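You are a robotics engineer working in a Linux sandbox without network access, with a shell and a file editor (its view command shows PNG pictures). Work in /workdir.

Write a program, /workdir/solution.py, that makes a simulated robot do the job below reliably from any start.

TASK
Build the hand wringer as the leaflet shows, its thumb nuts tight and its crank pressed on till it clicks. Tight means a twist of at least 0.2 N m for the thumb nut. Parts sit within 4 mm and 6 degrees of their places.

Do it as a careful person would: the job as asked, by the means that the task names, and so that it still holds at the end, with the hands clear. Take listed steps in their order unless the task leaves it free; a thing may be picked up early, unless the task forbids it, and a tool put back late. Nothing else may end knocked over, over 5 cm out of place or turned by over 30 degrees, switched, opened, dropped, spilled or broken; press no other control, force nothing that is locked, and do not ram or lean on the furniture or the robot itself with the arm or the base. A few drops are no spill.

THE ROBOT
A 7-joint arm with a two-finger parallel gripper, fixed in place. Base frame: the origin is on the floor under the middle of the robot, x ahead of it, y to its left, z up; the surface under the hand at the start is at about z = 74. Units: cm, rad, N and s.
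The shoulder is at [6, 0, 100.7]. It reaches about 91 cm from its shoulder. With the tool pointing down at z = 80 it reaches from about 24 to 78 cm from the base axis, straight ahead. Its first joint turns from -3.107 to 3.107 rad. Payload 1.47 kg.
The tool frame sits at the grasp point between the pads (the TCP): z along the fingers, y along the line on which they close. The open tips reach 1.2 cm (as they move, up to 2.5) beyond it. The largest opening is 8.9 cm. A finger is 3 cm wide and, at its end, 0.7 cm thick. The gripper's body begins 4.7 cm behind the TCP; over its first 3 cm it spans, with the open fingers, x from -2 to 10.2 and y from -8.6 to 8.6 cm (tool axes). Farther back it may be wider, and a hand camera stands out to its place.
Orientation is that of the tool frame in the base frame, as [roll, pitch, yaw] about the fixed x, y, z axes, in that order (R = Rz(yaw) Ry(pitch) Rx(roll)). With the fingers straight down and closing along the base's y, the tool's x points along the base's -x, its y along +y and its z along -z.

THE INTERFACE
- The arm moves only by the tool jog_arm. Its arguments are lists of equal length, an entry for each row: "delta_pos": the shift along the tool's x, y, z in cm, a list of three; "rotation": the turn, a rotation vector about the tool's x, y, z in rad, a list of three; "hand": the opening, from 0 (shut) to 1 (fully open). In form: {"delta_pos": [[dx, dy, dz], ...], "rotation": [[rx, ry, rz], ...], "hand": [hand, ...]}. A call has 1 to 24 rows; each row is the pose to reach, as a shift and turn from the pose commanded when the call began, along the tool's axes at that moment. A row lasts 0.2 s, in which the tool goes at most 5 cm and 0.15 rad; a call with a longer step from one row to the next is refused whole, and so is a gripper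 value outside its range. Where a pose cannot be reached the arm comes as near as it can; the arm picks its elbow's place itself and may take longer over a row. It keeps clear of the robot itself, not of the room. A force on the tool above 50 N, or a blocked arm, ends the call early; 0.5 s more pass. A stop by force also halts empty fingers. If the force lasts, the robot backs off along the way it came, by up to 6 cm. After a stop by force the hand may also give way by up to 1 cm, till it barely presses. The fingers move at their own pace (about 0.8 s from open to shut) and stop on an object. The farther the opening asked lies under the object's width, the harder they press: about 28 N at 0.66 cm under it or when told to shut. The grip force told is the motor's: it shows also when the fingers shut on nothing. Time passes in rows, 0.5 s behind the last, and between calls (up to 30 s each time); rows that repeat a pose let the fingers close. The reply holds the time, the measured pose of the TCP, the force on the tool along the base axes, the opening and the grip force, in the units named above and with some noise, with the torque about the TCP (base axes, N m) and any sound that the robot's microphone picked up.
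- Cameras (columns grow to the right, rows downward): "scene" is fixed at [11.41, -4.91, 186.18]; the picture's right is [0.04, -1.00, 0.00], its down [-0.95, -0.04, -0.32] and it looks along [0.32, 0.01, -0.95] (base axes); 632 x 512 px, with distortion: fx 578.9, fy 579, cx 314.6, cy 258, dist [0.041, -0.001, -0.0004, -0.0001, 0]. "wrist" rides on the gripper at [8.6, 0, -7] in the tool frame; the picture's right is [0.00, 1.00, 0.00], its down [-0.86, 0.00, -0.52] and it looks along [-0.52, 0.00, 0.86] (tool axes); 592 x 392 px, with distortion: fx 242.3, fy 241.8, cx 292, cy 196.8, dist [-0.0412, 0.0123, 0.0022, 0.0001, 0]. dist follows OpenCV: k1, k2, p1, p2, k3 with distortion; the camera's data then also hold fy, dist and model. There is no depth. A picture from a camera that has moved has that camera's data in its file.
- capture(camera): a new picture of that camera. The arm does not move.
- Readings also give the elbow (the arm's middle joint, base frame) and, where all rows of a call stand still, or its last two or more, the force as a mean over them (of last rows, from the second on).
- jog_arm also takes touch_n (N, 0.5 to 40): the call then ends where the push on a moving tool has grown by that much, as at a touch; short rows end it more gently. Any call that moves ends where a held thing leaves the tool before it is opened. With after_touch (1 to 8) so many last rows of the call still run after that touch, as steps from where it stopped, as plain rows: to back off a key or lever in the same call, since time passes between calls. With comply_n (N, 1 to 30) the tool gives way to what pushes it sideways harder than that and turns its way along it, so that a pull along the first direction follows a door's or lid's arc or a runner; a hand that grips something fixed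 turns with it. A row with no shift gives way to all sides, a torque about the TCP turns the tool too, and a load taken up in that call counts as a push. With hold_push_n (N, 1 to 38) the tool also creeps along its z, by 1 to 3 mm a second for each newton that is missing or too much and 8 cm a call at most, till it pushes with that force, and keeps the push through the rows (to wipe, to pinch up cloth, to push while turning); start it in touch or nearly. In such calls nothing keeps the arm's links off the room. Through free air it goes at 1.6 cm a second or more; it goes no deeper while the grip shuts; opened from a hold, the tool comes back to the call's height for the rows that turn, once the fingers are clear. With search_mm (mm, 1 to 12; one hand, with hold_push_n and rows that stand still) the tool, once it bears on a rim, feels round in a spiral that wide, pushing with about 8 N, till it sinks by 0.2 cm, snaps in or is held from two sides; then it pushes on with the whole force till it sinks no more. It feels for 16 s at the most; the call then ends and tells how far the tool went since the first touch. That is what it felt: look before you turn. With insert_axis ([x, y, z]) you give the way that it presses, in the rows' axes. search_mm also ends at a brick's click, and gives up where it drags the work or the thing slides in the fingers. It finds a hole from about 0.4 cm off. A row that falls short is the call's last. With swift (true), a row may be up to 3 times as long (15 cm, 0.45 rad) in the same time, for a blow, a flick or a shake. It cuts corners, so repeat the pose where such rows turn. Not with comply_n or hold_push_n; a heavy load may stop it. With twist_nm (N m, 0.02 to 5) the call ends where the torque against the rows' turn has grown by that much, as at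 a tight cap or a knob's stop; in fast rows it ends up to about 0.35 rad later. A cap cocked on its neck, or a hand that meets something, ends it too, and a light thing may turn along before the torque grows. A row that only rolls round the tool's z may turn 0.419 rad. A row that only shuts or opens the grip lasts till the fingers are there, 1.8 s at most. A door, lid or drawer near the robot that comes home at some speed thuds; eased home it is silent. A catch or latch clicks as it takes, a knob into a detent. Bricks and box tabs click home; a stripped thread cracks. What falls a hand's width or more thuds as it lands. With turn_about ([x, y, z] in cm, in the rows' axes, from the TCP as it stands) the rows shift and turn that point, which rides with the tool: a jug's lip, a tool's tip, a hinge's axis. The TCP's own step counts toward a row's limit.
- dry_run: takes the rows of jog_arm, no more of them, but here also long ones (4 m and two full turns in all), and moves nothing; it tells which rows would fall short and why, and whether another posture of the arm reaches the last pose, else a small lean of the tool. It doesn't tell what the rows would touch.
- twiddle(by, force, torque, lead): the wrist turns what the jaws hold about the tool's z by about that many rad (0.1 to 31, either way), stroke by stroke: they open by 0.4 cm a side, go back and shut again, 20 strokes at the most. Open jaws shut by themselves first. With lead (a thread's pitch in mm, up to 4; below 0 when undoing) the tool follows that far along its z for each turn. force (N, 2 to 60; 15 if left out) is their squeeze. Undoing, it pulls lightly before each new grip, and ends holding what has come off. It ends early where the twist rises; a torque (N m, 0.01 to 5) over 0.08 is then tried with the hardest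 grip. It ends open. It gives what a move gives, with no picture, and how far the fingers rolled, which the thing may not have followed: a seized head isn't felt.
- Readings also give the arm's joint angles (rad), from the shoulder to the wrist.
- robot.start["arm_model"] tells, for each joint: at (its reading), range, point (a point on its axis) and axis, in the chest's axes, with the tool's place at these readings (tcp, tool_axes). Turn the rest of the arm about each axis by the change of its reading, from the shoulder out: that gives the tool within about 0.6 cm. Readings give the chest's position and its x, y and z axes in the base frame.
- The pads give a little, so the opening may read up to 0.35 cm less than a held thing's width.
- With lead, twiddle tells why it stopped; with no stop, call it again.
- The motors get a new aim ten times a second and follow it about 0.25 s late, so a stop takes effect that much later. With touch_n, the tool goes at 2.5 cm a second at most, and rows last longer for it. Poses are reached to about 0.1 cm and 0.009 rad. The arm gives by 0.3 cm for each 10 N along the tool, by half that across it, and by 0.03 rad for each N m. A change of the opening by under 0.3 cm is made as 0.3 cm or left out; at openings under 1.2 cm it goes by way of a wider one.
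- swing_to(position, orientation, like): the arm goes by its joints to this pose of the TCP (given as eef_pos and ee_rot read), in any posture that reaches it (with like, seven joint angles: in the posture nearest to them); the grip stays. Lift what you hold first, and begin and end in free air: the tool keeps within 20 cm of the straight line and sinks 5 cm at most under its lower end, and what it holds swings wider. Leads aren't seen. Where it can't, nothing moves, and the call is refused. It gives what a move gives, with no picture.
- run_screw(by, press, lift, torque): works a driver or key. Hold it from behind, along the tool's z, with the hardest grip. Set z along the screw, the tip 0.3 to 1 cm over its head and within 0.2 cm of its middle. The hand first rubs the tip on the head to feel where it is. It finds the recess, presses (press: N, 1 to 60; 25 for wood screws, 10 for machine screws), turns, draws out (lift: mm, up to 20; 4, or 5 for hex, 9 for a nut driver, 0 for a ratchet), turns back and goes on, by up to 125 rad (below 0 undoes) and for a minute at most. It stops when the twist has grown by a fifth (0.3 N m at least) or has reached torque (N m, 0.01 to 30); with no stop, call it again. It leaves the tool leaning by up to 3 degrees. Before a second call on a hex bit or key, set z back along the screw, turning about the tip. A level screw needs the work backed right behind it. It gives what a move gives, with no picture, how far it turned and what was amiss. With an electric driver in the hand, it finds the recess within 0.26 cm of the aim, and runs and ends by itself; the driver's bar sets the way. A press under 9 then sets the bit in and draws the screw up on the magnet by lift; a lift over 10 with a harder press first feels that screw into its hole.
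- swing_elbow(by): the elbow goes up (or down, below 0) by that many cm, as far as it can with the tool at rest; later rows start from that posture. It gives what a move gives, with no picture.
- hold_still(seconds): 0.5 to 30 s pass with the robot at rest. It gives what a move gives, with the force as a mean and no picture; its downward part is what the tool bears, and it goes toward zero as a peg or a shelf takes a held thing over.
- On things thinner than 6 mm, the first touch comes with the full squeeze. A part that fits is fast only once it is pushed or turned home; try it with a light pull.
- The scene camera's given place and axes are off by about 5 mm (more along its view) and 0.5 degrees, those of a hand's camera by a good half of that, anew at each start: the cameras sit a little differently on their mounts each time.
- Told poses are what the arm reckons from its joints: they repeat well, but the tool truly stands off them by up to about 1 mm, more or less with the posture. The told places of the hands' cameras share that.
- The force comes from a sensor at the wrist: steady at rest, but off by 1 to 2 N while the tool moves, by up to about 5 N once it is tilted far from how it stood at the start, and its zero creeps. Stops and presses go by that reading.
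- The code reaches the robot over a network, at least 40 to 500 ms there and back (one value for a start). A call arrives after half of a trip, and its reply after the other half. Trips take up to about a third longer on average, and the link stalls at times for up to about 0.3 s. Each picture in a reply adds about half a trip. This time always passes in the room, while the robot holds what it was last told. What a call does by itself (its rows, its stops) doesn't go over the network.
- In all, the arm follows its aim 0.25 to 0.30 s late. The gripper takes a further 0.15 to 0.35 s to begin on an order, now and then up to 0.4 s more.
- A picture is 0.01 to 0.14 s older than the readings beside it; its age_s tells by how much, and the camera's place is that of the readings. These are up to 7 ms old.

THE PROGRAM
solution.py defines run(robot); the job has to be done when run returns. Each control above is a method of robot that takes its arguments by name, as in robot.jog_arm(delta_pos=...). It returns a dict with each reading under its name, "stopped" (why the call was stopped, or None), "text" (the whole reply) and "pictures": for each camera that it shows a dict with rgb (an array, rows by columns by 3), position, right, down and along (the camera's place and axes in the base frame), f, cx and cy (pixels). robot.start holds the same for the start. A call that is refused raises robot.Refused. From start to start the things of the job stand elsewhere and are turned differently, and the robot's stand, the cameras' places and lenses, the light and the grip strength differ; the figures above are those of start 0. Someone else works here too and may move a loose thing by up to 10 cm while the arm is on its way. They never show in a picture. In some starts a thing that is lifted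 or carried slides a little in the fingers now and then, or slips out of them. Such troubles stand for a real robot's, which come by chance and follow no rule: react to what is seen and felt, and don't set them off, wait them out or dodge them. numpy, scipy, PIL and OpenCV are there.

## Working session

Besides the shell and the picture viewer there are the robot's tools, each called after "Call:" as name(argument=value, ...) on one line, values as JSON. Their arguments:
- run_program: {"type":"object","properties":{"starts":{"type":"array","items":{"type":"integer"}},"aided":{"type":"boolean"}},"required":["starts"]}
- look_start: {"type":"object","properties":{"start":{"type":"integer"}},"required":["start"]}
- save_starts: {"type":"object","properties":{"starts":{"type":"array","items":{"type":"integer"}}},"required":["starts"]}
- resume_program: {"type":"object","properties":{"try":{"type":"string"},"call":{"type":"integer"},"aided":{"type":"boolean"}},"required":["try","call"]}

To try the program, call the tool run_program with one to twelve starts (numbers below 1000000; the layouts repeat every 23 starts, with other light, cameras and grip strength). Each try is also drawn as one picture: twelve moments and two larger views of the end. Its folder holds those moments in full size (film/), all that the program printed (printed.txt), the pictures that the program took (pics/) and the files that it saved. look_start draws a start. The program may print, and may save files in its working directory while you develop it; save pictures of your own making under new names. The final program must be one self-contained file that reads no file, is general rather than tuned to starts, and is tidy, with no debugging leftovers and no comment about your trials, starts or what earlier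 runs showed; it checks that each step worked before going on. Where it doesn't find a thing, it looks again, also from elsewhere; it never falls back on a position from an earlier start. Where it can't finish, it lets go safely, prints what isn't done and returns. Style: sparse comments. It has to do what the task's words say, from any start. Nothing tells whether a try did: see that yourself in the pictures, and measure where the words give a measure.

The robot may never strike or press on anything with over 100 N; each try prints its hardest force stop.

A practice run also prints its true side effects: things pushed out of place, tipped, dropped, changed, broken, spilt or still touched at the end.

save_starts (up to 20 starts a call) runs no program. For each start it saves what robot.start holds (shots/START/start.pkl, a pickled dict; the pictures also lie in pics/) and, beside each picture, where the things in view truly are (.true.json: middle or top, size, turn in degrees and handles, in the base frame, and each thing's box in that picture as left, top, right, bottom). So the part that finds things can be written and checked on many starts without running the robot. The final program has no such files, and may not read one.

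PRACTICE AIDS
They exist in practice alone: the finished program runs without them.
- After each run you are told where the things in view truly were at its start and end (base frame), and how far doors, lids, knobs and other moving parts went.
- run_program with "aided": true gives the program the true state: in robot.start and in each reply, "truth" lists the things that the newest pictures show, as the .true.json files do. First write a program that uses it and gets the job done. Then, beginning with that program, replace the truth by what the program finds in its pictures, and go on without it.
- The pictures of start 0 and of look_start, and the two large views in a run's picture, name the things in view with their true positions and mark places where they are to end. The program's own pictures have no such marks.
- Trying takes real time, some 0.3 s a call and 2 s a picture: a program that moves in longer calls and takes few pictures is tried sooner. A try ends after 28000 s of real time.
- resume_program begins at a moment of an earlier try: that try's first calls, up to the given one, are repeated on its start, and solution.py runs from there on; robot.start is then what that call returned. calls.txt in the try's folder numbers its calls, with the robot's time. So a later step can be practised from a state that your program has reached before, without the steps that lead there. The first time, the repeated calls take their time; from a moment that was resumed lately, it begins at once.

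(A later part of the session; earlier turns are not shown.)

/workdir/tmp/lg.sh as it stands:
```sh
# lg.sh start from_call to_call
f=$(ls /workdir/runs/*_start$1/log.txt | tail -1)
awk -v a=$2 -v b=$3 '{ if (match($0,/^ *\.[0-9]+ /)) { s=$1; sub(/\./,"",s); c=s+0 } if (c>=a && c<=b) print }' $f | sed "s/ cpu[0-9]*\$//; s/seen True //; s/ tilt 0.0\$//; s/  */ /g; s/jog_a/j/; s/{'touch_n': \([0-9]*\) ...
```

```bash
cd /workdir && cat src/f_fit.py src/g_find.py src/e2_colour.py
```

```text
def in_front(view, thing, others):
    """Those of the others that may hide some of the thing."""
    ray = thing.middle - view.eye
    found = []
    for other in others:
        d = other.middle - view.eye
        f = np.clip(d @ ray / (ray @ ray), 0, 1)
        if other is not thing and np.linalg.norm(d - f * ray) < other.kind.radius + thing.kind.radius:
            found.append(other)
    return found


def match(view, thing, others, reach):
    """Pairs the thing's visible edge points with edges in the picture."""
    points, tangents = thing.kind.edges(apply(inv(thing.T), view.eye))
    X, tangents = apply(thing.T, points), tangents @ thing.T[:3, :3].T
    Q = apply(inv(view.T), X)
    keep = np.flatnonzero(view.inside(view.pixels(Q)) & (Q[:, 2] > 2))
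    for other in [thing] + in_front(view, thing, others):
        if len(keep):
            keep = keep[other.entry(X[keep], view.eye - X[keep], -0.06 if other is thing else 0.0) > 1]
    if len(keep) < 6:
        return None
    X, Q = X[keep], Q[keep]
    uv = view.pixels(Q)
    normal = unit(view.project(X + 0.05 * tangents[keep]) - uv)[:, ::-1] * [1, -1]
    strengths, offsets = view.crossings(uv, normal, reach)
    best = np.arange(len(uv)), (strengths / (strengths + 25) * np.exp(-(offsets / reach) ** 2)).argmax(1)
    offset, strength = offsets[best], strengths[best]
    slope = np.c_[normal, -(normal * Q[:, :2]).sum(1) / Q[:, 2]] * (view.K[0, 0] / Q[:, 2:])
    weight = 4 * (strength / (strength + 25)) ** 2 / (1 + (offset / (0.35 * reach)) ** 2) ** 2
    world_slope = slope @ view.T[:3, :3].T
    return Match(np.c_[world_slope, np.cross(X - thing.middle, world_slope)], -np.c_[slope, np.cross(Q, slope)],
                 offset, strength, weight, strengths, uv + offset[:, None] * normal)


Match = collections.namedtuple("Match", "by_thing by_camera offset strength weight profile pixel")


def lattice(*spans):
    """All small motions [shift, turn] on a grid; each span is (direction, half its range, steps)."""
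    steps = np.meshgrid(*(np.linspace(-half, half, n) for _, half, n in spans))
    return np.stack(steps, -1).reshape(-1, len(spans)) @ np.array([d for d, _, _ in spans])


def votes(profile, shifts, blur):
    """For each column of pixel shifts, how much edge the points then lie on."""
    support = ndimage.gaussian_filter1d(profile ** 2 / (profile ** 2 + 400), 2 * blur, axis=1, mode="constant")
    support[:, [0, -1]] = 0
    n = support.shape[1]
    return np.take_along_axis(support, (2 * shifts + n / 2).astype(np.int32).clip(0, n - 1), 1).sum(0)


def leap(thing, views, others, motions, reach, blur=1.0):
    """Moves the thing by that one of the motions which puts most of its edges on edges."""
    tally = np.zeros(len(motions))
    for view in views:
        m = match(view, thing, others, reach)
        if m:
            tally += votes(m.profile, m.by_thing.astype(np.float32) @ motions.T.astype(np.float32), blur)
    if tally.any():
        nudge(thing, motions[tally.argmax()])


def firmness(shift, tilt, height=None, spin=None):
    """How firmly a pose is kept, from the spreads that it may have."""
    return np.diag(1 / np.array([shift, shift, height or shift, tilt, tilt, spin or tilt]) ** 2)


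def slackness(tool, sideways, deeper, tilt):
    """How firmly a held part keeps its pose: it can only slide and turn between the pads."""
    axes = np.kron(np.eye(2), tool[:3, :3])
    return axes @ np.diag(1 / np.array([sideways, 0.02, deeper, 0.005, tilt, 0.005]) ** 2) @ axes.T


def anchor(thing, home, firm):
    """Normal equations that draw a thing towards the pose `home`."""
    error = np.r_[apply(home, thing.kind.middle) - thing.middle, rotvec(home[:3, :3] @ thing.T[:3, :3].T)]
    A = firm.copy()
    if thing.kind.axis is not None:
        A[3:, 3:] += 1e7 * np.outer(thing.T[:3, thing.kind.axis], thing.T[:3, thing.kind.axis])
    return A, firm @ error


def nudge(thing, x):
    middle, R = thing.middle + x[:3], turn(x[3:]) @ thing.T[:3, :3]
    thing.T = pose(middle - R @ thing.kind.middle, R)


def refine(thing, views, others, firm, reaches=(4, 3, 2, 1.5, 1.5)):
    home = thing.T
    for reach in reaches:
        A, b = anchor(thing, home, firm)
        for view in views:
            m = match(view, thing, others, reach)
            if m:
                A += m.by_thing.T @ (m.by_thing * m.weight[:, None])
                b += m.by_thing.T @ (m.weight * m.offset)
        nudge(thing, np.linalg.solve(A, b))


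def likeness(view, thing, others):
    """The thing's kind, with the edges that this picture shows on it in place of the drawn ones."""
    uv = view.grid(3)
    uv = uv[np.isfinite(thing.entry(view.eye, view.rays(uv), 0.2))]
    soft = cv2.GaussianBlur(view.rgb, (0, 0), 0.8)
    gx, gy = (cv2.Scharr(soft, cv2.CV_32F, *d) for d in ((1, 0), (0, 1)))
    xx, yy, xy = (view.at(cv2.GaussianBlur(g.sum(2), (0, 0), 2.0), uv) for g in (gx * gx, gy * gy, gx * gy))
    angle, straight = 0.5 * np.arctan2(2 * xy, xx - yy), np.hypot(2 * xy, xx - yy) > 0.7 * (xx + yy)
    normal = np.c_[np.cos(angle), np.sin(angle)]
    strengths, offsets = view.crossings(uv, normal, 1.5)
    best = np.arange(len(uv)), strengths.argmax(1)
    uv = uv + offsets[best][:, None] * normal
    rays = view.rays(uv)
    depth = thing.entry(view.eye, rays, 0.1)
    keep = np.isfinite(depth) & straight & (strengths[best] > 12)
    for other in in_front(view, thing, others):
        keep &= other.entry(view.eye, rays, 0.25) > depth - 0.6
    kind = copy.copy(thing.kind)
    kind.points = apply(inv(thing.T), view.eye + rays[keep] * depth[keep, None])
    kind.tangents = unit(view.rays(uv + normal[:, ::-1] * [1, -1]) - rays)[keep] @ thing.T[:3, :3]
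    kind.cones = []
    return kind


def edges_met(view, thing):
    """In how many small cells of the picture the thing's edges lie on edges."""
    m = match(view, thing, [], 1.5)
    cells = np.zeros((view.width // 3 + 1, view.height // 3 + 1))
    if m:
        np.maximum.at(cells, tuple((m.pixel // 3).astype(int).T), hits(m))
    return cells.sum()


def place_camera(hand_view):
    """A first guess at the camera's place on the hand, from the fingers' outline."""
    for half, reach in ((0.9, 28), (0.2, 7)):
        m = match(hand_view, Thing(FINGERS, hand_view.tool), [], reach)
        motions = lattice(*((d, half, 21) for d in np.eye(6)[:3]))
        step = motions[votes(m.profile * 0.3, m.by_camera @ motions.T, 0.7 + half).argmax()]
        hand_view.mount[:] = hand_view.mount @ pose(step[:3])


def calibrate(hand_view, things, views, others, reaches):
    """Fits the camera's place on the hand to the fingers' outline, together with the poses of level things."""
    mount, homes, fingers = hand_view.mount, [t.T for t in things], Thing(FINGERS, hand_view.tool)
    for reach in reaches:
        A, b = np.zeros((6 + 6 * len(things),) * 2), np.zeros(6 + 6 * len(things))
        A[:6, :6] = firmness(0.5, 0.004)
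        b[:6] = -A[:6, :6] @ np.r_[mount[:3, 3], rotvec(mount[:3, :3])]
        m = match(hand_view, fingers, [], reach)
        A[:6, :6] += m.by_camera.T @ (m.by_camera * m.weight[:, None])
        b[:6] += m.by_camera.T @ (m.weight * m.offset)
        for i, (thing, home) in enumerate(zip(things, homes)):
            own = np.arange(6) + 6 + 6 * i
            both = np.r_[:6, own]
            A[np.ix_(own, own)], b[own] = anchor(thing, home, firmness(1.0, 1e-4, spin=0.1))
            for view in views:
                m = match(view, thing, others, reach)
                if m:
                    J = np.c_[m.by_camera, m.by_thing]
                    A[np.ix_(both, both)] += 0.2 * J.T @ (J * m.weight[:, None])
                    b[both] += 0.2 * J.T @ (m.weight * m.offset)
        x = np.linalg.solve(A, b).reshape(-1, 6)
        mount[:] = mount @ pose(x[0, :3], turn(x[0, 3:]))
        for thing, step in zip(things, x[1:]):
            nudge(thing, step)


def overlap(view, thing, others):
    """Pixel sums: the thing's colour inside its outline, the outline's area, and its colour in a rim around."""
    Q = apply(inv(view.T) @ thing.T, thing.kind.hull)
    uv = view.pixels(Q[Q[:, 2] > 1])
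    if len(uv) == 0:
        return np.zeros(4)
    lo, hi = uv.min(0) - 8, uv.max(0) + 8
    step = max(1.0, math.sqrt(np.prod(np.minimum(hi - lo, 500)) / 1200))
    uv = view.grid(step, lo, hi)
    if len(uv) == 0:
        return np.zeros(4)
    rays = view.rays(uv)
    near, inner = thing.entry(view.eye, rays, 0.4), thing.entry(view.eye, rays)
    depth, body = np.where(np.isfinite(inner), inner, near), np.isfinite(inner)
    rim = np.isfinite(near) & ~body
    for other in in_front(view, thing, others):
        hit = other.entry(view.eye, rays, 0.05)
        body &= hit > depth - 0.2
        rim &= (hit > depth - 0.2) if set(other.kind.colours).isdisjoint(thing.kind.colours) else np.isinf(hit)
    colour = tint(view.at(view.colours, uv), thing.kind)
    return step ** 2 * np.array([colour[body].sum(), body.sum(), colour[rim].sum(), rim.sum()])


def hits(m):
    """How well each of a match's points lies on an edge, from 0 to 1."""
    return m.strength ** 2 / (m.strength ** 2 + 100) * np.exp(-(m.offset / 0.9) ** 2)


def judge(thing, views, others):
    """Scores how well edges and colours bear the thing out; False if too little of it is in view."""
    met, count, sums = 0.0, 0, np.zeros(4)
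    for view in views:
        m = match(view, thing, others, 1.5)
        if m:
            met += hits(m).sum()
            count += len(m.offset)
            sums += overlap(view, thing, others)
    if count < 0.25 * len(thing.kind.points):
        return False
    inside, around = sums[0] / (sums[1] + 1), sums[2] / (sums[3] + 1)
    colour = math.sqrt(inside) * (1 if thing.kind.colours == ["pale"] else 1 - 0.7 * around)
    thing.score, thing.evidence = met / count * colour, (met - 0.2 * count) * thing.kind.step * colour
    if thing.kind.marks:
        thing.evidence += 1.5 * colour * sum(edges_met(view, Thing(thing.kind.marks, thing.T)) for view in views)
    return True


@functools.lru_cache(maxsize=None)
def postures(kind):
    """Each way of lying, with the span of yaws to try and its edges and face as seen from above."""
    found = []
    for rest in kind.rests + [ry(0.47)] * (kind is NUT):
        upright = kind.axis is not None and abs(rest[2, kind.axis]) > 0.9
        alike = upright or any(np.allclose(rest @ twin, rz(math.pi) @ rest) for twin in kind.twins)
        for R in [rest] if alike else [rest, rz(math.pi) @ rest]:
            model = Thing(kind, kind.resting(R, (0, 0), 0))
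            points, tangents = kind.edges(apply(inv(model.T), 1000 * UP))
            X, tangents = apply(model.T, points), tangents @ R.T
            top = np.isinf(model.entry(X + 0.5 * UP, np.tile(UP, (len(X), 1)), 0.03)) | (kind is LEAFLET)
            top = np.flatnonzero(top & (np.abs(tangents[:, 2]) < 0.9))
            top = top[np.linspace(0, len(top) - 1, min(len(top), 48)).astype(int)]
            lo, hi = X[top].min(0), X[top].max(0)
            face = lo + (hi - lo) * np.random.default_rng(0).random((200, 3))
            face[:, 2] = 50
            face[:, 2] -= model.entry(face, np.tile(-UP, (200, 1)), -0.1)
            found.append((R, 0.0 if upright else math.pi, X[top], np.arctan2(tangents[top, 1], tangents[top, 0]),
                          face[np.isfinite(face[:, 2])][:20]))
    return found


class Scan:
    """Pictures laid onto level planes over a patch of the table, to search by edges and colour."""

    def __init__(self, views, lo, hi, cell):
        self.views, self.lo, self.cell, self.layers = views, np.asarray(lo, float), cell, {}
        self.xy = np.dstack(np.meshgrid(np.arange(lo[0], hi[0], cell), np.arange(lo[1], hi[1], cell)))
        self.soft = [cv2.GaussianBlur(np.sqrt(v.rgb), (0, 0), 0.45 * cell * v.K[0, 0] / (v.eye[2] - TABLE))
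                     for v in views]

    def layer(self, index):
        """Edge directions (as doubled angles) and colours at one height."""
        if index not in self.layers:
            X = np.dstack([self.xy, np.full(self.xy.shape[:2], TABLE + index * 0.3)])
            edges, colours, total = 0, 0, 1e-6
            for view, soft in zip(self.views, self.soft):
                Q = apply(inv(view.T), X).astype(np.float32)
                uv = view.pixels(Q).astype(np.float32)
                weight = view.inside(uv) * (np.maximum(Q[..., 2], 0) / (Q * Q).sum(2) * 20) ** 2
                image = cv2.remap(soft, uv, None, cv2.INTER_LINEAR)
                gx, gy = (cv2.Scharr(image, cv2.CV_32F, *d, scale=1 / 16) for d in ((1, 0), (0, 1)))
                doubled = (gx * gx - gy * gy).sum(2) + 2j * (gx * gy).sum(2)
                edges = edges + weight * doubled / (np.abs(doubled) + 2.0)
                colours = colours + weight[..., None] * view.at(view.colours, uv)
                total = total + weight
            self.layers[index] = (ndimage.gaussian_filter((edges / total).astype(np.complex64), 0.7).ravel(),
                                  (colours / total[..., None]).astype(np.float16).reshape(-1, len(COLOURS)))
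        return self.layers[index]

    def gather(self, cells, X, yaw, value):
        shifts = np.rint(X @ rz(yaw).T[:, :2] / self.cell).astype(int) @ [1, self.xy.shape[1]]
        heights = np.rint((X[:, 2] - TABLE) / 0.3).astype(int)
        return sum(value(h, heights == h, cells[:, None] + shifts[heights == h]) for h in np.unique(heights)) / len(X)

    def guesses(self, kind, level, allowed, most):
        """The likeliest poses of a kind lying at `level` in the allowed cells, with their merits."""
        found = []
        if kind is SPRING:
            dark = (tint(self.layer(0)[1], kind) > 0.4) | ~self.layer(0)[1].any(1)
            allowed = allowed & ~ndimage.grey_opening(dark.reshape(allowed.shape), int(3.5 / self.cell))
        paint = functools.lru_cache(maxsize=None)(lambda h: tint(self.layer(h)[1], kind))
        for R, span, X, angles, face in postures(kind):
            X, face = X + level * UP, face + level * UP
            broad = ndimage.uniform_filter(paint(round((np.median(face[:, 2]) - TABLE) / 0.3)).reshape(allowed.shape),
                                           max(3, int(0.5 * kind.radius / self.cell)))
            cells = np.flatnonzero(allowed & (broad > 0.2))
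            best, best_yaw = np.zeros(len(cells)), np.zeros(len(cells))
            for yaw in np.arange(0, span + 1e-6, min(0.2, 2 * self.cell / np.linalg.norm(X[:, :2], axis=1).max())):
                colour = self.gather(cells, face, yaw, lambda h, _, at: paint(h).take(at, mode="clip").sum(1))
                some = np.flatnonzero(colour > 0.3)
                spin = -np.exp(-2j * (angles + yaw)).astype(np.complex64)
                edge = self.gather(cells[some], X, yaw,
                                   lambda h, i, at: (self.layer(h)[0].take(at, mode="clip") @ spin[i]).real)
                merit = edge * np.sqrt(colour[some])
                better = merit > best[some]
                best[some[better]], best_yaw[some[better]] = merit[better], yaw
            spots = self.xy.reshape(-1, 2)[cells]
            for _ in range(most):
                if len(cells) and best.max() > 0.06:
                    i = best.argmax()
                    found.append((best[i], kind.resting(rz(best_yaw[i]) @ R, spots[i], level)))
                    best[np.linalg.norm(spots - spots[i], axis=1) < 0.5 * kind.radius] = 0
        return found


COLOURS = ("green", "red", "brown", "brass", "tan", "wood", "black", "pale")


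def table_tone(views):
    """The logarithm of the grey table's colour, against which all colours are judged."""
    samples = []
    for view in views:
        uv = view.grid(5)
        out = np.linalg.norm(view.on_level(uv, TABLE)[:, :2], axis=1)
        samples.append(view.at(view.rgb, uv[(out > 38) & (out < 65)]))
    light = np.log(np.vstack(samples) + 4)
    light = light[light[:, 1] > np.percentile(light[:, 1], 60) - 0.6]
    hue, mode = -np.diff(light, axis=1), np.array([-0.03, 0.0])
    for spread in (0.15, 0.1, 0.05, 0.03, 0.03):
        weight = np.exp(-((hue - mode) ** 2).sum(1) / (2 * spread ** 2))
        mode = weight @ hue / weight.sum()
    return np.median(light[weight > 0.5], axis=0)


def colour_maps(rgb, tone):
    """How well each pixel suits each of COLOURS, from 0 to 1."""
    def ramp(x, lo, hi):
        return np.clip((x - lo) / (hi - lo), 0, 1)

    light = np.log(cv2.GaussianBlur(rgb, (0, 0), 0.6) + 4) - tone.astype(np.float32)
    a, b, v = light[..., 0] - light[..., 1], light[..., 1] - light[..., 2], light.mean(2)
    glare = ramp(v, 0.25, 0.4) * ramp(a, 0.12, 0.06)
    brass = ramp(b - a, 0.27, 0.4) * ramp(a, 0.0, 0.12)
    green = ramp(0.5 * b - a, 0.02, 0.1) * ramp(b, 0.0, 0.05) * (1 - brass) * (1 - glare)
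    red = np.maximum(ramp(a - 2 * b, 0.05, 0.2), ramp(a, 0.55, 0.7)) * ramp(a, 0.12, 0.25)
    brown = ramp(a - 0.6 * b, 0.09, 0.15) * (1 - 0.8 * red) * ramp(v, -0.1, -0.3) * ramp(a, 0.15, 0.25)
    tan = ramp(b - a, 0.1, 0.15) * ramp(b - a, 0.38, 0.28) * ramp(a, 0.04, 0.1)
    wood = ramp(a + b, 0.2, 0.3) * ramp(np.abs(b - a - 0.05), 0.16, 0.1) * ramp(v, -1.4, -0.9)
    black = ramp(v, -0.55, -1.0) * ramp(np.abs(a) + np.abs(b), 0.6, 0.4) * (1 - 0.7 * green) * (1 - brown)
    pale = ramp(np.abs(a) + np.abs(b), 0.32, 0.22) * ramp(v, -1.1, -0.7) * (1 - green)
    return np.dstack([green, red, brown, np.maximum(brass, 0.7 * glare), tan, wood, black, pale]).astype(np.float16)


def tint(maps, kind):
    return np.minimum(sum(maps[..., COLOURS.index(c)].astype(np.float32) for c in kind.colours), 1)
```

```bash
cd /workdir && bash tmp/lg.sh 96621 467 560 200 | head -150
```

```text
 .468 j 3 [0. 0. 0.] t982 [37.7 37.78 99.3] F [0.69 -0.18 -0.38] [0.03 0.08 0.04] w 8.84 
 look at thumb nut [66.17 28.34 75.65] yaw -0.0 tilt 0.0 s0.58 terr [-0.03 0.04 -0.05]
 .469 swing t984 [65.93 27.64 87.56] F [0.7 -0.3 0.1] [0.03 0.09 0.03] w 8.84 
 snap #123
 .471 swing t987 [65.48 28.55 87.54] F [0.6 -0.2 -0.1] [0.01 0.08 0.03] w 8.84 
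 snap #124
 look thumb nut [66.18 28.35 75.67] yaw -0.0 tilt 0.0 s0.57 terr [-0.02 0.05 -0.03]
 plan 0.7+0.1 w2.6/4.0/4.0 l0/0 p[0. 0. 0.5] drop 0.0
 > pick
 .473 j 3 [0. 0. 0.] t994 [65.48 28.55 87.53] F [0.69 -0.14 -0.26] [0.02 0.07 0.04] w 3.96 
 .474 j 5 [ 0.3 -0.01 4.71] t996 [66.2 28.45 82.9] F [0.6 -0.1 -0.1] [0.01 0.08 0.03] w 3.96 
 snap #125
 confirm True s0.59 d[ 0.01 -0. 0.02] a[ 0.22 -0.06 -0. ] terr [13.59 -3.75 0.89]
 .476 j 5 [0.01 0.02 4.38] T5 t998 [66.18 28.37 78.53] F [1.0 -0.3 -0.2] [0.03 0.14 0.02] w 3.96 
 .477 j 4 [-0. 0. 0.6] T5 t1000 [66.21 28.39 77.95] F [0.7 0.0 -0.2] [-0.01 0.1 0.03] w 3.96 
 .478 j 3 [0. 0. 0.] t1002 [66.21 28.39 77.96] F [0.73 0.0 -0.3] [-0.03 0.09 0.02] w 2.6 
 snap #126
 memorise d[ 0.01 -0. 0.03] a[-0. 0.87 -0. ] terr [0.02 0.01 0.02]
 .480 j 4 [ 0.01 -0.02 -5. ] t1004 [66.2 28.35 82.89] F [0.7 -0.1 -0.8] [0.0 0.1 0.02] w 2.6 
 > mount
 .481 j 7 [ 0.03 -0.05 -15. ] t1006 [66.2 28.35 97.85] F [0.8 0.1 -1.0] [-0.02 0.11 0.02] w 2.6 
 .482 swing t1008 [43.91 48.68 97.98] F [0.9 0.1 -1.0] [-0.03 0.12 0.02] w 2.6 
 .483 j 1 [0.02 0. 1.41] t1008 [43.92 48.66 96.59] F [0.9 -0.1 -0.4] [0.01 0.13 0.03] w 2.6 
 .484 j 1 [0.02 0. 1.41] T12 t1010 [43.9 48.68 95.07] F [0.5 0.0 -1.1] [-0.02 0.07 0.02] w 2.6 
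 snap #127
 check_load True s0.79 d[ 0.19 -0. 0.46] a[ 0. 2.33 -0. ] terr [-8.6 16.7 17.55]
 track_bed True s0.64 d[-0.02 -0.02 0.01] a[ 0. 0. -0.01]
 .486 j 1 [-0.1 -0. -0.48] T12 t1011 [43.91 48.57 95.57] F [0.9 -0.1 -0.4] [0.01 0.13 0.02] w 2.6 
 snap #128
 check_load True s0.78 d[-0.03 0. 0.02] a[-0.03 -0.48 0. ] terr [-8.68 16.47 18.03]
 track_bed True s0.64 d[-0.03 -0.02 0.02] a[ 0. 0. -0.01]
 > to [43.82 48.55 93.82]
 .488 j 3 [-0. -0.02 0.57] T5 t1013 [43.86 48.56 95.0] F [0.78 0.01 -0.95] [-0.01 0.07 0.03] w 2.6 
 .489 j 17 [0.05 0. 1. ] T3 t1014 [43.87 48.68 95.18] F [0.6 0.1 -0.2] [-0.02 0.09 0.02] w 0.0 row 6: the held thing left the tool; the commanded pose is now the measured one
 !! start_thread Lost the thumb nut slipped out of the fingers
 .490 j 13 [-0.2 -0.01 -4. ] t1018 [43.89 48.69 99.17] F [0.76 -0.07 -0.37] [0.01 0.12 0.03] w 0.0 
 .491 j 3 [0. 0. 0.] t1020 [43.89 48.65 99.21] F [0.8 -0.08 -0.41] [0.0 0.13 0.02] w 8.89 
 > look_around thumb nut
 .492 j 6 [ 0.1 -0.05 0.73] t1022 [43.9 48.74 98.48] F [0.8 0.0 -0.1] [0.01 0.1 0.04] w 8.89 
 snap #129
 .494 swing t1026 [43.97 48.69 98.42] F [0.8 -0.1 -0.2] [0.0 0.1 0.04] w 8.89 
 snap #130
 .496 swing t1028 [39.51 43.0 97.4] F [0.6 0.3 0.1] [-0.03 0.06 0.06] w 8.89 
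 snap #131
 look_around [(thum [79.8 18.3 75.3] np.float64(0.35)) (thum [70.3 24.3 75.7] np.float64(0.51)) (thum [52.6 32.1 74.8] np.float64(0.64))]
 > search 
 .498 swing t1033 [-3.63 36.74 96.31] F [0.7 0.0 -0.2] [0.02 0.09 0.06] w 8.89 
 snap #132
 .500 j 6 [-1.96 12.98 -1.18] t1035 [9.67 37.76 96.39] F [0.2 -0.1 -0.1] [0.02 0.03 0.03] w 8.89 
 snap #133
 .502 j 6 [-1.96 12.98 -1.18] t1037 [22.37 34.33 96.37] F [0.5 -0.2 -0.2] [0.02 0.05 0.05] w 8.89 
 snap #134
 .504 j 6 [-1.96 12.98 -1.18] t1039 [33.04 26.63 96.37] F [0.7 -0.1 -0.1] [0.01 0.08 0.07] w 8.89 
 snap #135
 .506 j 6 [-1.96 12.98 -1.18] t1042 [40.54 15.85 96.41] F [0.6 0.0 0.0] [-0.01 0.07 0.06] w 8.89 
 snap #136
 .508 j 6 [-1.96 12.98 -1.18] t1044 [43.88 3.02 96.44] F [0.9 0.2 -0.2] [-0.05 0.09 0.01] w 8.89 
 snap #137
 .510 j 6 [-1.96 12.98 -1.18] t1047 [42.59 -10.03 96.38] F [0.8 0.2 -0.2] [-0.05 0.07 0.01] w 8.89 
 snap #138
 search [(thum [52.6 32.1 74.8] np.float64(0.65)) (thum [70.3 24.2 75.7] np.float64(0.7)) (thum [79.8 18.0 75.3] np.float64(0.33))]
 look at thumb nut [70.25 24.25 75.69] yaw -0.0 tilt 0.0 s0.70 terr [17.65 -7.85 0.89]
 .512 swing t1058 [60.7 -2.85 99.88] F [0.9 0.1 -0.1] [-0.03 0.11 0.01] w 8.89 
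 .513 swing t1060 [69.82 23.59 87.66] F [0.9 0.2 0.2] [-0.04 0.14 0.04] w 8.89 
 snap #139
 .515 swing t1064 [69.58 24.51 87.67] F [0.9 0.0 -0.2] [-0.02 0.12 0.02] w 8.89 
 snap #140
 look thumb nut [70.28 24.24 75.67] yaw -0.0 tilt 0.0 s0.58 terr [17.68 -7.86 0.87]
 plan 0.8+0.1 w2.6/4.0/4.0 l0/0 p[0. 0. 0.5] drop 0.0
 > pick
 .517 j 3 [0. 0. 0.] t1071 [69.58 24.5 87.66] F [0.87 0.04 -0.18] [-0.05 0.12 0.02] w 4.0 
 .518 j 4 [0.32 0. 4.75] t1073 [70.34 24.24 83.0] F [0.9 0.0 0.0] [0.0 0.12 0.03] w 4.0 
 snap #141
 confirm True s0.65 d[-0. -0. -0.01] a[-0.06 -0.08 -0. ] terr [17.67 -7.86 0.85]
 .520 j 5 [-0.01 0. 4.41] T5 t1076 [70.27 24.22 78.5] F [1.0 0.1 -0.3] [-0.03 0.13 0.02] w 4.0 
 .521 j 4 [-0. 0. 0.6] T5 t1077 [70.29 24.24 77.92] F [0.9 0.0 -0.2] [0.0 0.13 0.02] w 4.0 
 .522 j 3 [0. 0. 0.] t1079 [70.3 24.24 77.94] F [1.08 0.2 -0.11] [-0.04 0.14 0.03] w 2.6 
 snap #142
 memorise d[0.01 0. 0.03] a[ 0.01 0.94 -0. ] terr [17.68 -7.89 0.86]
 .524 j 4 [ 0.01 -0. -5. ] t1081 [70.27 24.19 82.85] F [0.6 0.2 -1.1] [-0.04 0.09 0.03] w 2.6 
 > mount
 .525 j 7 [ -1.21 2.73 -15. ] t1083 [67.49 23.14 97.86] F [1.1 0.2 -1.2] [-0.04 0.15 0.02] w 2.6 
 .526 swing t1086 [43.92 48.49 97.85] F [1.0 0.1 -0.8] [-0.02 0.14 0.01] w 2.6 
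 .527 j 1 [ 0.03 -0. 1.36] t1088 [43.89 48.6 96.57] F [0.4 0.0 -1.0] [-0.01 0.07 0.03] w 2.6 
 .528 j 1 [ 0.03 -0. 1.36] T12 t1089 [43.84 48.63 95.6] F [-0.6 -1.9 4.9] [-0.05 0.12 0.02] w 2.6 
 .529 j 1 [-0.01 0.03 0.4 ] T12 t1090 [43.83 48.63 95.59] F [-2.5 -2.4 10.1] [-0.06 0.14 0.01] w 2.6 
 snap #143
 check_load True s0.81 d[ 0.05 -0. -0.03] a[0. 1.4 0. ] terr [-8.73 16.54 18.54]
 track_bed False seen False s0.00 d[-0.01 -0.02 -0.02] a[-0. 0. 0.]
 > find_bed ()
 .531 j 1 [-0.02 2.01 -0.77] T12 t1092 [45.34 47.15 95.51] F [0.9 0.1 -1.4] [-0.03 0.13 0.02] w 2.6 
 .532 j 5 [-0.14 9.94 -4.66] t1094 [52.44 40.24 100.24] F [0.9 0.3 -0.9] [-0.06 0.13 0.03] w 2.6 
 snap #144
 track_bed True s0.49 d[-0.05 -0.07 0.02] a[-0. 0. -0.02]
 find_bed []
 .534 j 4 [ 0.01 -7.99 3.34] t1096 [46.67 45.79 96.92] F [1.1 0.1 -0.7] [-0.03 0.15 0.02] w 2.6 
 .535 j 2 [ 0.03 -3.99 1.67] T12 t1098 [43.86 48.56 95.59] F [1.1 -2.1 3.8] [-0.07 0.1 0.01] w 2.6 
 .536 j 1 [-0.05 -0.01 0.4 ] T12 t1099 [43.86 48.55 95.59] F [0.1 -3.6 8.7] [-0.09 0.11 0.01] w 2.6 
 snap #145
 check_load True s0.75 d[ 0.01 -0. -0.01] a[-0. 0.52 0. ] terr [-8.73 16.45 18.56]
 track_bed False seen False s0.00 d[-0.01 -0.02 -0.02] a[-0. 0. 0.02]
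 > to [43.81 48.53 93.33]
 .538 j 3 [0.04 0. 0.61] T5 t1100 [43.82 48.59 95.54] F [0.9 0.3 -0.4] [-0.04 0.15 0.01] w 2.6 row 2: TOUCH; the commanded pose now lies on the rows line as far along as the tool got
 start_thread False left [0.01 0.06 2.21]
 .539 j 1 [ 0.01 -0. 0.36] t1101 [43.85 48.56 95.54] F [-0.2 -1.0 3.6] [-0.12 0.15 0.02] w 2.6 
 .540 j 1 [-0.04 -0. 0.36] T12 t1102 [43.87 48.58 95.54] F [-1.5 -3.0 8.8] [-0.1 0.19 0.01] w 2.6 
 .541 j 1 [-0.06 -0. 0.37] T12 t1103 [43.88 48.57 95.54] F [-0.8 -2.1 12.3] [-0.03 0.12 -0.01] w 2.6 
 snap #146
 check_load True s0.74 d[-0.06 0. 0.02] a[ 0.01 1.21 -0. ] terr [-8.78 16.42 18.5 ]
 track_bed False seen False s0.00 d[-0.02 -0.01 -0.03] a[-0. 0. 0.03]
 > find_bed ()
 .543 j 1 [-0.06 2. -0.77] T12 t1105 [45.14 47.27 95.53] F [-0.5 1.7 3.4] [0.0 0.15 0.02] w 2.6 
 .544 j 5 [-0.33 10.17 -4.65] t1107 [52.58 40.05 99.89] F [0.7 0.3 -0.9] [-0.06 0.11 0.02] w 2.6 
 .545 j 1 [ 0.05 -0.19 -0.29] t1108 [52.47 40.28 100.22] F [0.8 0.3 -1.0] [-0.05 0.11 0.02] w 2.6 
 snap #147
 track_bed True s0.54 d[ 0.01 -0.03 0. ] a[-0. -0. -0.07]
 find_bed []
 .547 j 4 [ 0.24 -7.98 3.32] t1110 [46.77 45.81 96.81] F [1.0 0.7 -0.5] [-0.1 0.13 0.03] w 2.6 
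 .548 j 2 [ 0.14 -3.99 1.66] T12 t1112 [44.11 48.45 95.56] F [2.3 -2.2 6.1] [-0.19 0.08 0.0] w 2.6 
 .549 j 1 [-0.02 -0.23 0.37] T12 t1113 [44.08 48.47 95.56] F [3.4 -4.5 10.5] [-0.15 0.03 0.0] w 2.6 
 snap #148
 check_load True s0.74 d[ 0.04 -0. -0.04] a[-0.02 1.34 0. ] terr [-8.56 16.3 18.52]
 track_bed False seen False s0.00 d[-0.02 0. -0.02] a[-0. 0. 0.06]
 !! mount Trouble the thumb nut has slid in the fingers
 > lay_aside
 > set_down
 .551 j 1 [-0.18 0. -2.35] T12 t1115 [43.67 48.67 97.1] F [1.0 0.1 -0.8] [-0.02 0.14 0.02] w 2.6 
 .552 j 1 [-0.13 0.23 -2.8 ] t1116 [43.95 48.53 99.9] F [1.2 0.5 -0.7] [-0.08 0.17 0.02] w 2.6 
 .553 swing t1118 [54.15 13.89 99.91] F [1.3 0.3 -0.5] [-0.06 0.16 0.02] w 2.6 
 .554 j 8 [ 1.76 -0. 17.91] t1120 [54.17 14.01 81.85] F [0.7 0.3 -0.8] [-0.04 0.1 0.02] w 2.6 
 snap #149
 check_load True s0.71 d[-0.15 0.01 0.13] a[-0.01 -0.24 0. ] terr [ 1.24 -18.18 4.75]
 .556 j 1 [ 0.14 -0.01 -0.13] t1122 [54.33 14.15 82.03] F [0.8 0.5 -0.5] [-0.07 0.11 0.03] w 2.6 
 .557 j 7 [0.28 0. 2.99] T4 t1124 [54.32 14.05 79.0] F [1.0 0.4 -0.9] [-0.06 0.14 0.03] w 2.6 
 .558 j 8 [0.1 0. 1.1] T4 t1126 [54.26 14.07 77.92] F [0.9 0.3 -0.7] [-0.06 0.13 0.03] w 2.6 
 .559 j 3 [0. 0. 0.] t1128 [54.26 14.06 77.93] F [0.95 0.36 -0.4] [-0.06 0.07 0.03] w 4.05 
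 .560 j 3 [-0.56 -0. -5.97] t1129 [54.28 14.07 83.95] F [1.0 0.2 -0.2] [-0.04 0.13 0.02] w 4.05 
```

```bash
cd /workdir && cat src/i_arm.py; sed -n 1,105p src/a_base.py | grep -n "^def \|^class \|^[A-Z]"
```

```text
class Lost(Trouble):
    """The held part left the fingers."""

    def __init__(self, thing):
        super().__init__(f"the {thing.kind.name} slipped out of the fingers")
        self.thing = thing


class NoWay(Trouble):
    """The arm cannot get to a pose."""


class Arm:
    """Moves the hand, keeping it and its load clear of what is known."""

    def __init__(self, robot, world):
        self.robot, self.world, self.kin = robot, world, Kinematics(robot.start)
        self.load, self.grasp = None, None
        self.read(robot.start)
        self.aim = self.T
        self.opening = 0.0 if self.reply["gripper_force"] > 10 else min(OPEN, self.width)

    def read(self, reply):
        self.reply = reply
        self.T = pose(reply["eef_pos"], Rotation.from_euler("xyz", reply["ee_rot"]).as_matrix())
        self.q, self.width = np.array(reply["joint angles"]), reply["grip_width"]
        self.force = np.array(reply.get("mean force", reply["ft_force"]))
        self.stopped = reply["stopped"] or ""
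        self.clicked = any(sound in str(reply.get("heard", "")) for sound in ("snap", "click"))
        if self.load:
            self.load.T = self.T @ inv(self.grasp)

    def after(self, reply, goal):
        self.read(reply)
        fell_short = apart(self.T, goal)[0] > 0.3 + 0.04 * np.linalg.norm(self.force)
        self.aim = self.T if self.stopped or fell_short else goal
        if self.load and ("left the tool" in self.stopped or (self.opening == 0 and self.width < 0.5)):
            lost, self.load = self.load, None
            raise Lost(lost)
        return not self.stopped

    def rows(self, poses, **options):
        """Runs through the poses; False if something stopped the tool."""
        for i in range(0, len(poses), 24):
            steps = [inv(self.aim) @ T for T in poses[i:i + 24]]
            reply = self.robot.jog_arm(delta_pos=[D[:3, 3].tolist() for D in steps],
                                       rotation=[rotvec(D[:3, :3]).tolist() for D in steps],
                                       hand=[self.opening / OPEN] * len(steps), **options)
            if not self.after(reply, poses[i:i + 24][-1]):
                return False
        return True

    def line(self, T, step=3.0, rest=0, **options):
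        start, (far, angle) = self.aim, apart(self.aim, T)
        n = int(max(far / step, angle / 0.12)) + 1
        done = self.rows([between(start, T, (i + 1) / n) for i in range(n)] + [T] * rest, **options)
        if "as far along" in self.stopped:
            self.aim = between(start, T, (self.T - start)[:3, 3] @ (T - start)[:3, 3] / (far * far + 1e-9))
        return done

    def grip(self, opening):
        if min(OPEN, opening) != self.opening:
            self.opening = min(OPEN, opening)
            self.rows([self.aim] * 3)

    def release(self, opening):
        self.load = None
        self.grip(opening)

    def twiddle(self, by, **options):
        self.load = None
        self.read(self.robot.twiddle(by=by, **options))
        self.aim, self.opening = self.T, self.width

    def bulk(self, T, q=None):
        """The hand at T, with its load and forearm, as balls."""
        balls = [placed(T, hand_balls(round(self.width, 1)))]
        if self.load:
            balls.append(specks(apply(T @ inv(self.grasp), self.load.kind.skin)))
        if q is not None:
            balls.append(self.kin.links(q))
        return np.vstack(balls)

    def room(self, T, q=None):
        return self.world.clearance(self.bulk(T, q), skip=[self.load])

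    def can_stand(self, T):
        q = self.kin.solve(T, self.q)
        return q is not None and self.room(T, q) >= 2.0

    @staticmethod
    def stations(A, B):
        far, angle = apart(A, B)
        return [between(A, B, f) for f in np.linspace(0, 1, int(max(far / 2.5, angle / 0.12)) + 2)]

    def clear_line(self, A, B, margin):
        needed = min(margin, self.room(A) - 0.15, self.room(B) - 0.15)
        return all(self.room(T) >= needed for T in self.stations(A, B)[1:-1])

    def steer(self, T):
        """Goes straight to T: fast in the open, feeling its way near things."""
        poses = self.stations(self.aim, T)
        near = np.array([self.room(P) < 2.0 for P in poses])
        for careful, leg in itertools.groupby(zip(near[:-1] | near[1:], poses[1:]), lambda pair: pair[0]):
            if not self.rows([P for _, P in leg], **({"touch_n": 12} if careful else {})):
                self.line(moved(self.aim, 1.5 * unit((poses[0] - poses[-1])[:3, 3])), step=0.5)
                raise NoWay("the way was blocked")

    def gate(self, T, height):
        """A pose at `height` or more over T, drawn aside or leaned as far as needed, and its joints."""
        inward = -unit((T[:3, 3] - self.kin.shoulder) * [1, 1, 0])
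        aside = np.cross(UP, inward)
        for (lean, side), margin, pull in itertools.product(((0, 0), (0.35, 0), (0.2, 6), (0.2, -6)), (0.3, 0.08),
                                                            (0, 3, -3, 6, -6, 10, 15)):
            G = pose(T[:3, 3] + UP * max(0.0, height - T[2, 3]) + inward * pull + aside * side,
                     turn(aside * lean) @ T[:3, :3])
            q = self.kin.solve(G, self.q, margin)
            if q is not None and self.clear_line(T, G, 1.0):
                return G, q
        return None, None

    def sweep(self, a, b):
        """Waypoints for going by the joints from a to b; None if that passes close to anything."""
        n = int(np.abs(b - a).max() / 0.05) + 2
        path = [a + (b - a) * f for f in np.linspace(0, 1, n)]
        poses = [self.kin.forward(q)[0] for q in path]
        if any(self.world.headroom(self.bulk(T, q)) < 0 or self.room(T, q) < 3.0 for T, q in zip(poses, path)):
            return None
        for pieces in range(1, 6):
            marks = np.linspace(0, n - 1, pieces + 1).round().astype(int)
            if all(self.bow(poses[i:j + 1]) < 9 for i, j in zip(marks, marks[1:])):
                break
        return [(poses[i], path[i]) for i in marks[1:]]

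    @staticmethod
    def bow(poses):
        X = np.array([T[:3, 3] for T in poses])
        sag = min(X[0, 2], X[-1, 2]) - X[:, 2].min()
        return max(np.linalg.norm(X - np.linspace(X[0], X[-1], len(X)), axis=1).max(), 3 * sag)

    def swing(self, T, q, halvings=2):
        try:
            reply = self.robot.swing_to(position=T[:3, 3].tolist(), like=q.tolist(),
                                        orientation=Rotation.from_matrix(T[:3, :3]).as_euler("xyz").tolist())
        except self.robot.Refused as why:
            if halvings:
                half = (self.q + q) / 2
                self.swing(self.kin.forward(half)[0], half, halvings - 1)
                self.swing(T, q, halvings - 1)
            elif self.clear_line(self.aim, T, 2.0):
                self.steer(T)
            else:
                raise NoWay(f"a swing was refused: {why}")
            return
        if not self.after(reply, T):
            raise NoWay(f"a swing was stopped: {self.stopped}")

    def travel(self, T):
        """Goes to T through free air."""
        q = self.kin.stretch(T, self.q)
        if q is None:
            raise NoWay("a pose is out of reach")
        if np.abs(q - self.q).max() > 0.9 or apart(self.aim, T)[0] > 18 or not self.clear_line(self.aim, T, 2.0):
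            self.cross(T)
        for _ in range(2):
            if apart(self.aim, self.T)[0] > 0.25:
                self.aim = self.T
            if max(apart(self.aim, T)) > 0.005:
                self.steer(T)
        if apart(self.T, T)[0] > 0.5:
            raise NoWay("the arm fell short")

    def get_to(self, T):
        try:
            self.travel(T)
        except NoWay:
            return False
        return True

    def cross(self, T):
        for height in np.arange(min(self.aim[2, 3], T[2, 3]), TABLE + 45, 3.0):
            (A, _), (B, b) = self.gate(self.aim, height), self.gate(T, height)
            if A is None or B is None:
                continue
            stops = self.sweep(self.kin.descend(A, self.q, self.q, 0.0, True), b)
            if stops:
                if apart(self.aim, A)[0] > 0.01:
                    self.steer(A)
                for stop in stops[:-1] + [(B, b)]:
                    self.swing(*stop)
                return
        raise NoWay("there is no free way")
3:The parts are found by fitting models of their edges to the hand camera's pictures. Each is gripped (and set down
5:Lengths are in cm, and poses are 4 x 4 matrices in the base frame unless said otherwise.
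19:UP = np.array([0.0, 0.0, 1.0])
20:TABLE, BOARD, BED_TOP = 74.0, 0.9, 2.1
21:ROD_X, ROD_Y, ROD_TOP, COLLAR = 11.5, 3.0, 17.05, 15.1
22:OPEN = 8.88
23:CAMERA = np.array([8.625, 0.0, -7.0])
24:CAMERA_TILT = 0.5434
27:class Trouble(Exception):
31:class Failure(Exception):
35:def unit(v):
40:def wrap(a, period=2 * math.pi):
44:def turn(w):
48:def rotvec(R):
52:def rx(a):
56:def ry(a):
60:def rz(a):
64:def pose(p=(0, 0, 0), R=None):
72:def inv(T):
76:def apply(T, X):
80:def moved(T, d):
84:def between(A, B, f):
88:def apart(A, B):
92:def heading(v):
96:def flat(a):
100:def downward(yaw, lean=0.0):
105:LENS = pose(CAMERA, ry(-CAMERA_TILT) @ rz(math.pi / 2))
```

```bash
cd /workdir && cat src/e_view.py; ls runs/042_start78217/pics | sed -n '1,6p;250,300p' | tr '\n' ' '; cat runs/042_start78217/pics/$(ls runs/042_start78217/pics | grep json | tail -1); awk '$1>=455 && $1<=505' runs/042_start78217/calls.txt | tr '\n' ';'
```

```text
class View:
    """A picture with its camera. `mount` corrects the told place of the camera."""

    def __init__(self, picture, mount, shift):
        self.rgb = np.asarray(picture["rgb"], np.float32)
        u, _, vt = np.linalg.svd(np.array([picture["right"], picture["down"], picture["along"]], float).T)
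        self.told = pose(np.asarray(picture["position"], float) - shift, u @ vt)
        self.tool = self.told @ inv(LENS)
        self.K = np.array([[picture["f"], 0, picture["cx"] - 0.5],
                           [0, picture.get("fy", picture["f"]), picture["cy"] - 0.5], [0, 0, 1.0]])
        self.dist = np.array(picture.get("dist", np.zeros(5)), float)
        self.mount = mount
        self.height, self.width = self.rgb.shape[:2]
        self.free = np.ones((self.height, self.width), bool)
        self.colours = None

    @property
    def T(self):
        return self.told @ self.mount

    @property
    def eye(self):
        return self.T[:3, 3]

    def hide_hand(self, opening):
        balls = hand_balls(round(opening, 1))
        balls = balls[(balls[:, 0] < 1.6) & (balls[:, 2] > -6.5) & (np.abs(balls[:, 1]) > opening / 2 - 0.1)]
        Q = apply(inv(LENS @ self.mount), balls[:, :3])
        ahead = Q[:, 2] > 1.5
        Q, radii = Q[ahead], balls[ahead, 3]
        mask = np.ones(self.free.shape, np.uint8)
        for centre, radius in zip(self.pixels(Q), (radii + 0.15) * self.K[0, 0] / Q[:, 2] + 1):
            cv2.circle(mask, tuple(np.rint(centre).astype(int).tolist()), int(radius), 0, -1)
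        self.free = cv2.morphologyEx(mask, cv2.MORPH_OPEN, np.ones((9, 9), np.uint8)) > 0
        self.free[int(0.9 * self.height):] = False

    def pixels(self, Q):
        z = np.maximum(Q[..., 2], 1e-3)
        x, y = np.clip(Q[..., 0] / z, -2, 2), np.clip(Q[..., 1] / z, -2, 2)
        k1, k2, p1, p2, k3 = self.dist
        r2 = x * x + y * y
        f = 1 + r2 * (k1 + r2 * (k2 + r2 * k3))
        u = x * f + 2 * p1 * x * y + p2 * (r2 + 2 * x * x)
        v = y * f + p1 * (r2 + 2 * y * y) + 2 * p2 * x * y
        return np.stack([u * self.K[0, 0] + self.K[0, 2], v * self.K[1, 1] + self.K[1, 2]], -1)

    def project(self, X):
        return self.pixels(apply(inv(self.T), X))

    def rays(self, uv):
        xy = cv2.undistortPoints(np.asarray(uv, float).reshape(-1, 1, 2), self.K, self.dist).reshape(-1, 2)
        return np.c_[xy, np.ones(len(xy))] @ self.T[:3, :3].T

    def on_level(self, uv, z):
        d, eye = self.rays(uv), self.T[:3, 3]
        return eye + d * ((z - eye[2]) / np.minimum(d[:, 2:], -1e-3))

    def inside(self, uv, border=4):
        ok = ((uv[..., 0] >= border) & (uv[..., 0] < self.width - border)
              & (uv[..., 1] >= border) & (uv[..., 1] < self.height - border))
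        return ok & self.at(self.free, uv)

    def grid(self, step, lo=(0, 0), hi=(1e4, 1e4)):
        """The free pixels of a window, at every `step`."""
        lo, hi = np.maximum(lo, 0), np.minimum(hi, (self.width, self.height))
        uv = np.stack(np.meshgrid(*(np.arange(a, b, step) for a, b in zip(lo, hi))), -1).reshape(-1, 2)
        return uv[self.inside(uv)]

    def at(self, image, uv):
        return image[np.clip(np.rint(uv[..., 1]), 0, self.height - 1).astype(int),
                     np.clip(np.rint(uv[..., 0]), 0, self.width - 1).astype(int)]

    def crossings(self, uv, normal, reach):
        """Strength and exact offset of the edges met along each normal, at every half pixel within `reach`."""
        n = int(2 * reach) + 4
        s = np.arange(-n, n + 1) * 0.5
        along = normal[:, ::-1] * [1, -1]
        profile = 0
        for t in (-1.0, 0.0, 1.0):
            m = ((uv + t * along)[:, None] + s[:, None] * normal[:, None]).astype(np.float32)
            profile = profile + cv2.remap(self.rgb, m, None, cv2.INTER_CUBIC, borderMode=cv2.BORDER_REPLICATE) / 3
        a, b = profile[:, 3:], profile[:, :-3]
        g = np.linalg.norm(a - b, axis=2) / np.sqrt((a + b).mean(2).clip(0) / 200 + 0.15)
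        left, mid, right = g[:, :-2], g[:, 1:-1], g[:, 2:]
        fine = np.clip(0.25 * (right - left) / np.maximum(2 * mid - left - right, 1e-3), -0.25, 0.25)
        return mid * ((mid >= left) & (mid > right)), (s[3:] + s[:-3])[1:-1] / 2 + fine
000_scene.json 000_scene.png 000_wrist.json 000_wrist.png 002_wrist.json 002_wrist.png 504_wrist.png 510_wrist.json 510_wrist.png 512_wrist.json 512_wrist.png 515_wrist.json 515_wrist.png 520_wrist.json 520_wrist.png 527_wrist.json 527_wrist.png 529_wrist.json 529_wrist.png 531_wrist.json 531_wrist.png 534_wrist.json 534_wrist.png 538_wrist.json 538_wrist.png 541_wrist.json 541_wrist.png 545_wrist.json 545_wrist.png 552_wrist.json 552_wrist.png 559_wrist.json 559_wrist.png 562_wrist.json 562_wrist.png 564_wrist.json 564_wrist.png 567_wrist.json 567_wrist.png 571_wrist.json 571_wrist.png 578_wrist.json 578_wrist.png 580_wrist.json 580_wrist.png 582_wrist.json 582_wrist.png 585_wrist.json 585_wrist.png 587_wrist.json 587_wrist.png 589_wrist.json 589_wrist.png 591_wrist.json 591_wrist.png 593_wrist.json 593_wrist.png {"position": [-7.25, 47.0, 113.78], "right": [0.963, 0.2694, 0.0022], "down": [0.2694, -0.963, -0.002], "along": [0.0015, 0.0025, -1.0], "f": 242.3, "cx": 292.0, "cy": 196.8, "fy": 241.8, "dist": [-0.0412, 0.0123, 0.0022, 0.0001, 0], "model": "radial", "age_s": 0.103}455 900.6 s capture;456 902.9 s jog_arm;457 904.0 s jog_arm;458 906.0 s swing_to;459 907.9 s swing_to;460 909.3 s jog_arm;461 909.4 s capture;462 912.1 s swing_to;463 912.1 s capture;464 924.4 s jog_arm;465 926.0 s jog_arm;466 926.1 s capture;467 928.5 s jog_arm;468 930.0 s jog_arm;469 931.8 s jog_arm;470 931.9 s capture;471 933.4 s jog_arm;472 935.6 s jog_arm;473 937.3 s swing_to;474 940.5 s jog_arm;475 942.8 s jog_arm;476 945.6 s swing_to;477 945.7 s capture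;478 948.9 s swing_to;479 949.0 s capture;480 951.0 s swing_to;481 951.1 s capture;482 953.5 s swing_to;483 954.8 s jog_arm;484 954.8 s capture;485 956.2 s jog_arm;486 958.8 s swing_to;487 960.0 s jog_arm;488 960.1 s capture;489 967.9 s jog_arm;490 970.0 s jog_arm;491 970.0 s capture;492 972.5 s jog_arm;493 973.9 s jog_arm;494 975.6 s jog_arm;495 975.6 s capture;496 977.1 s jog_arm;497 979.5 s jog_arm;498 980.7 s swing_to;499 981.5 s jog_arm;500 983.1 s jog_arm;501 983.2 s capture;502 984.6 s jog_arm;503 987.4 s jog_arm;504 989.2 s jog_arm;505 992.2 s jog_arm;
```

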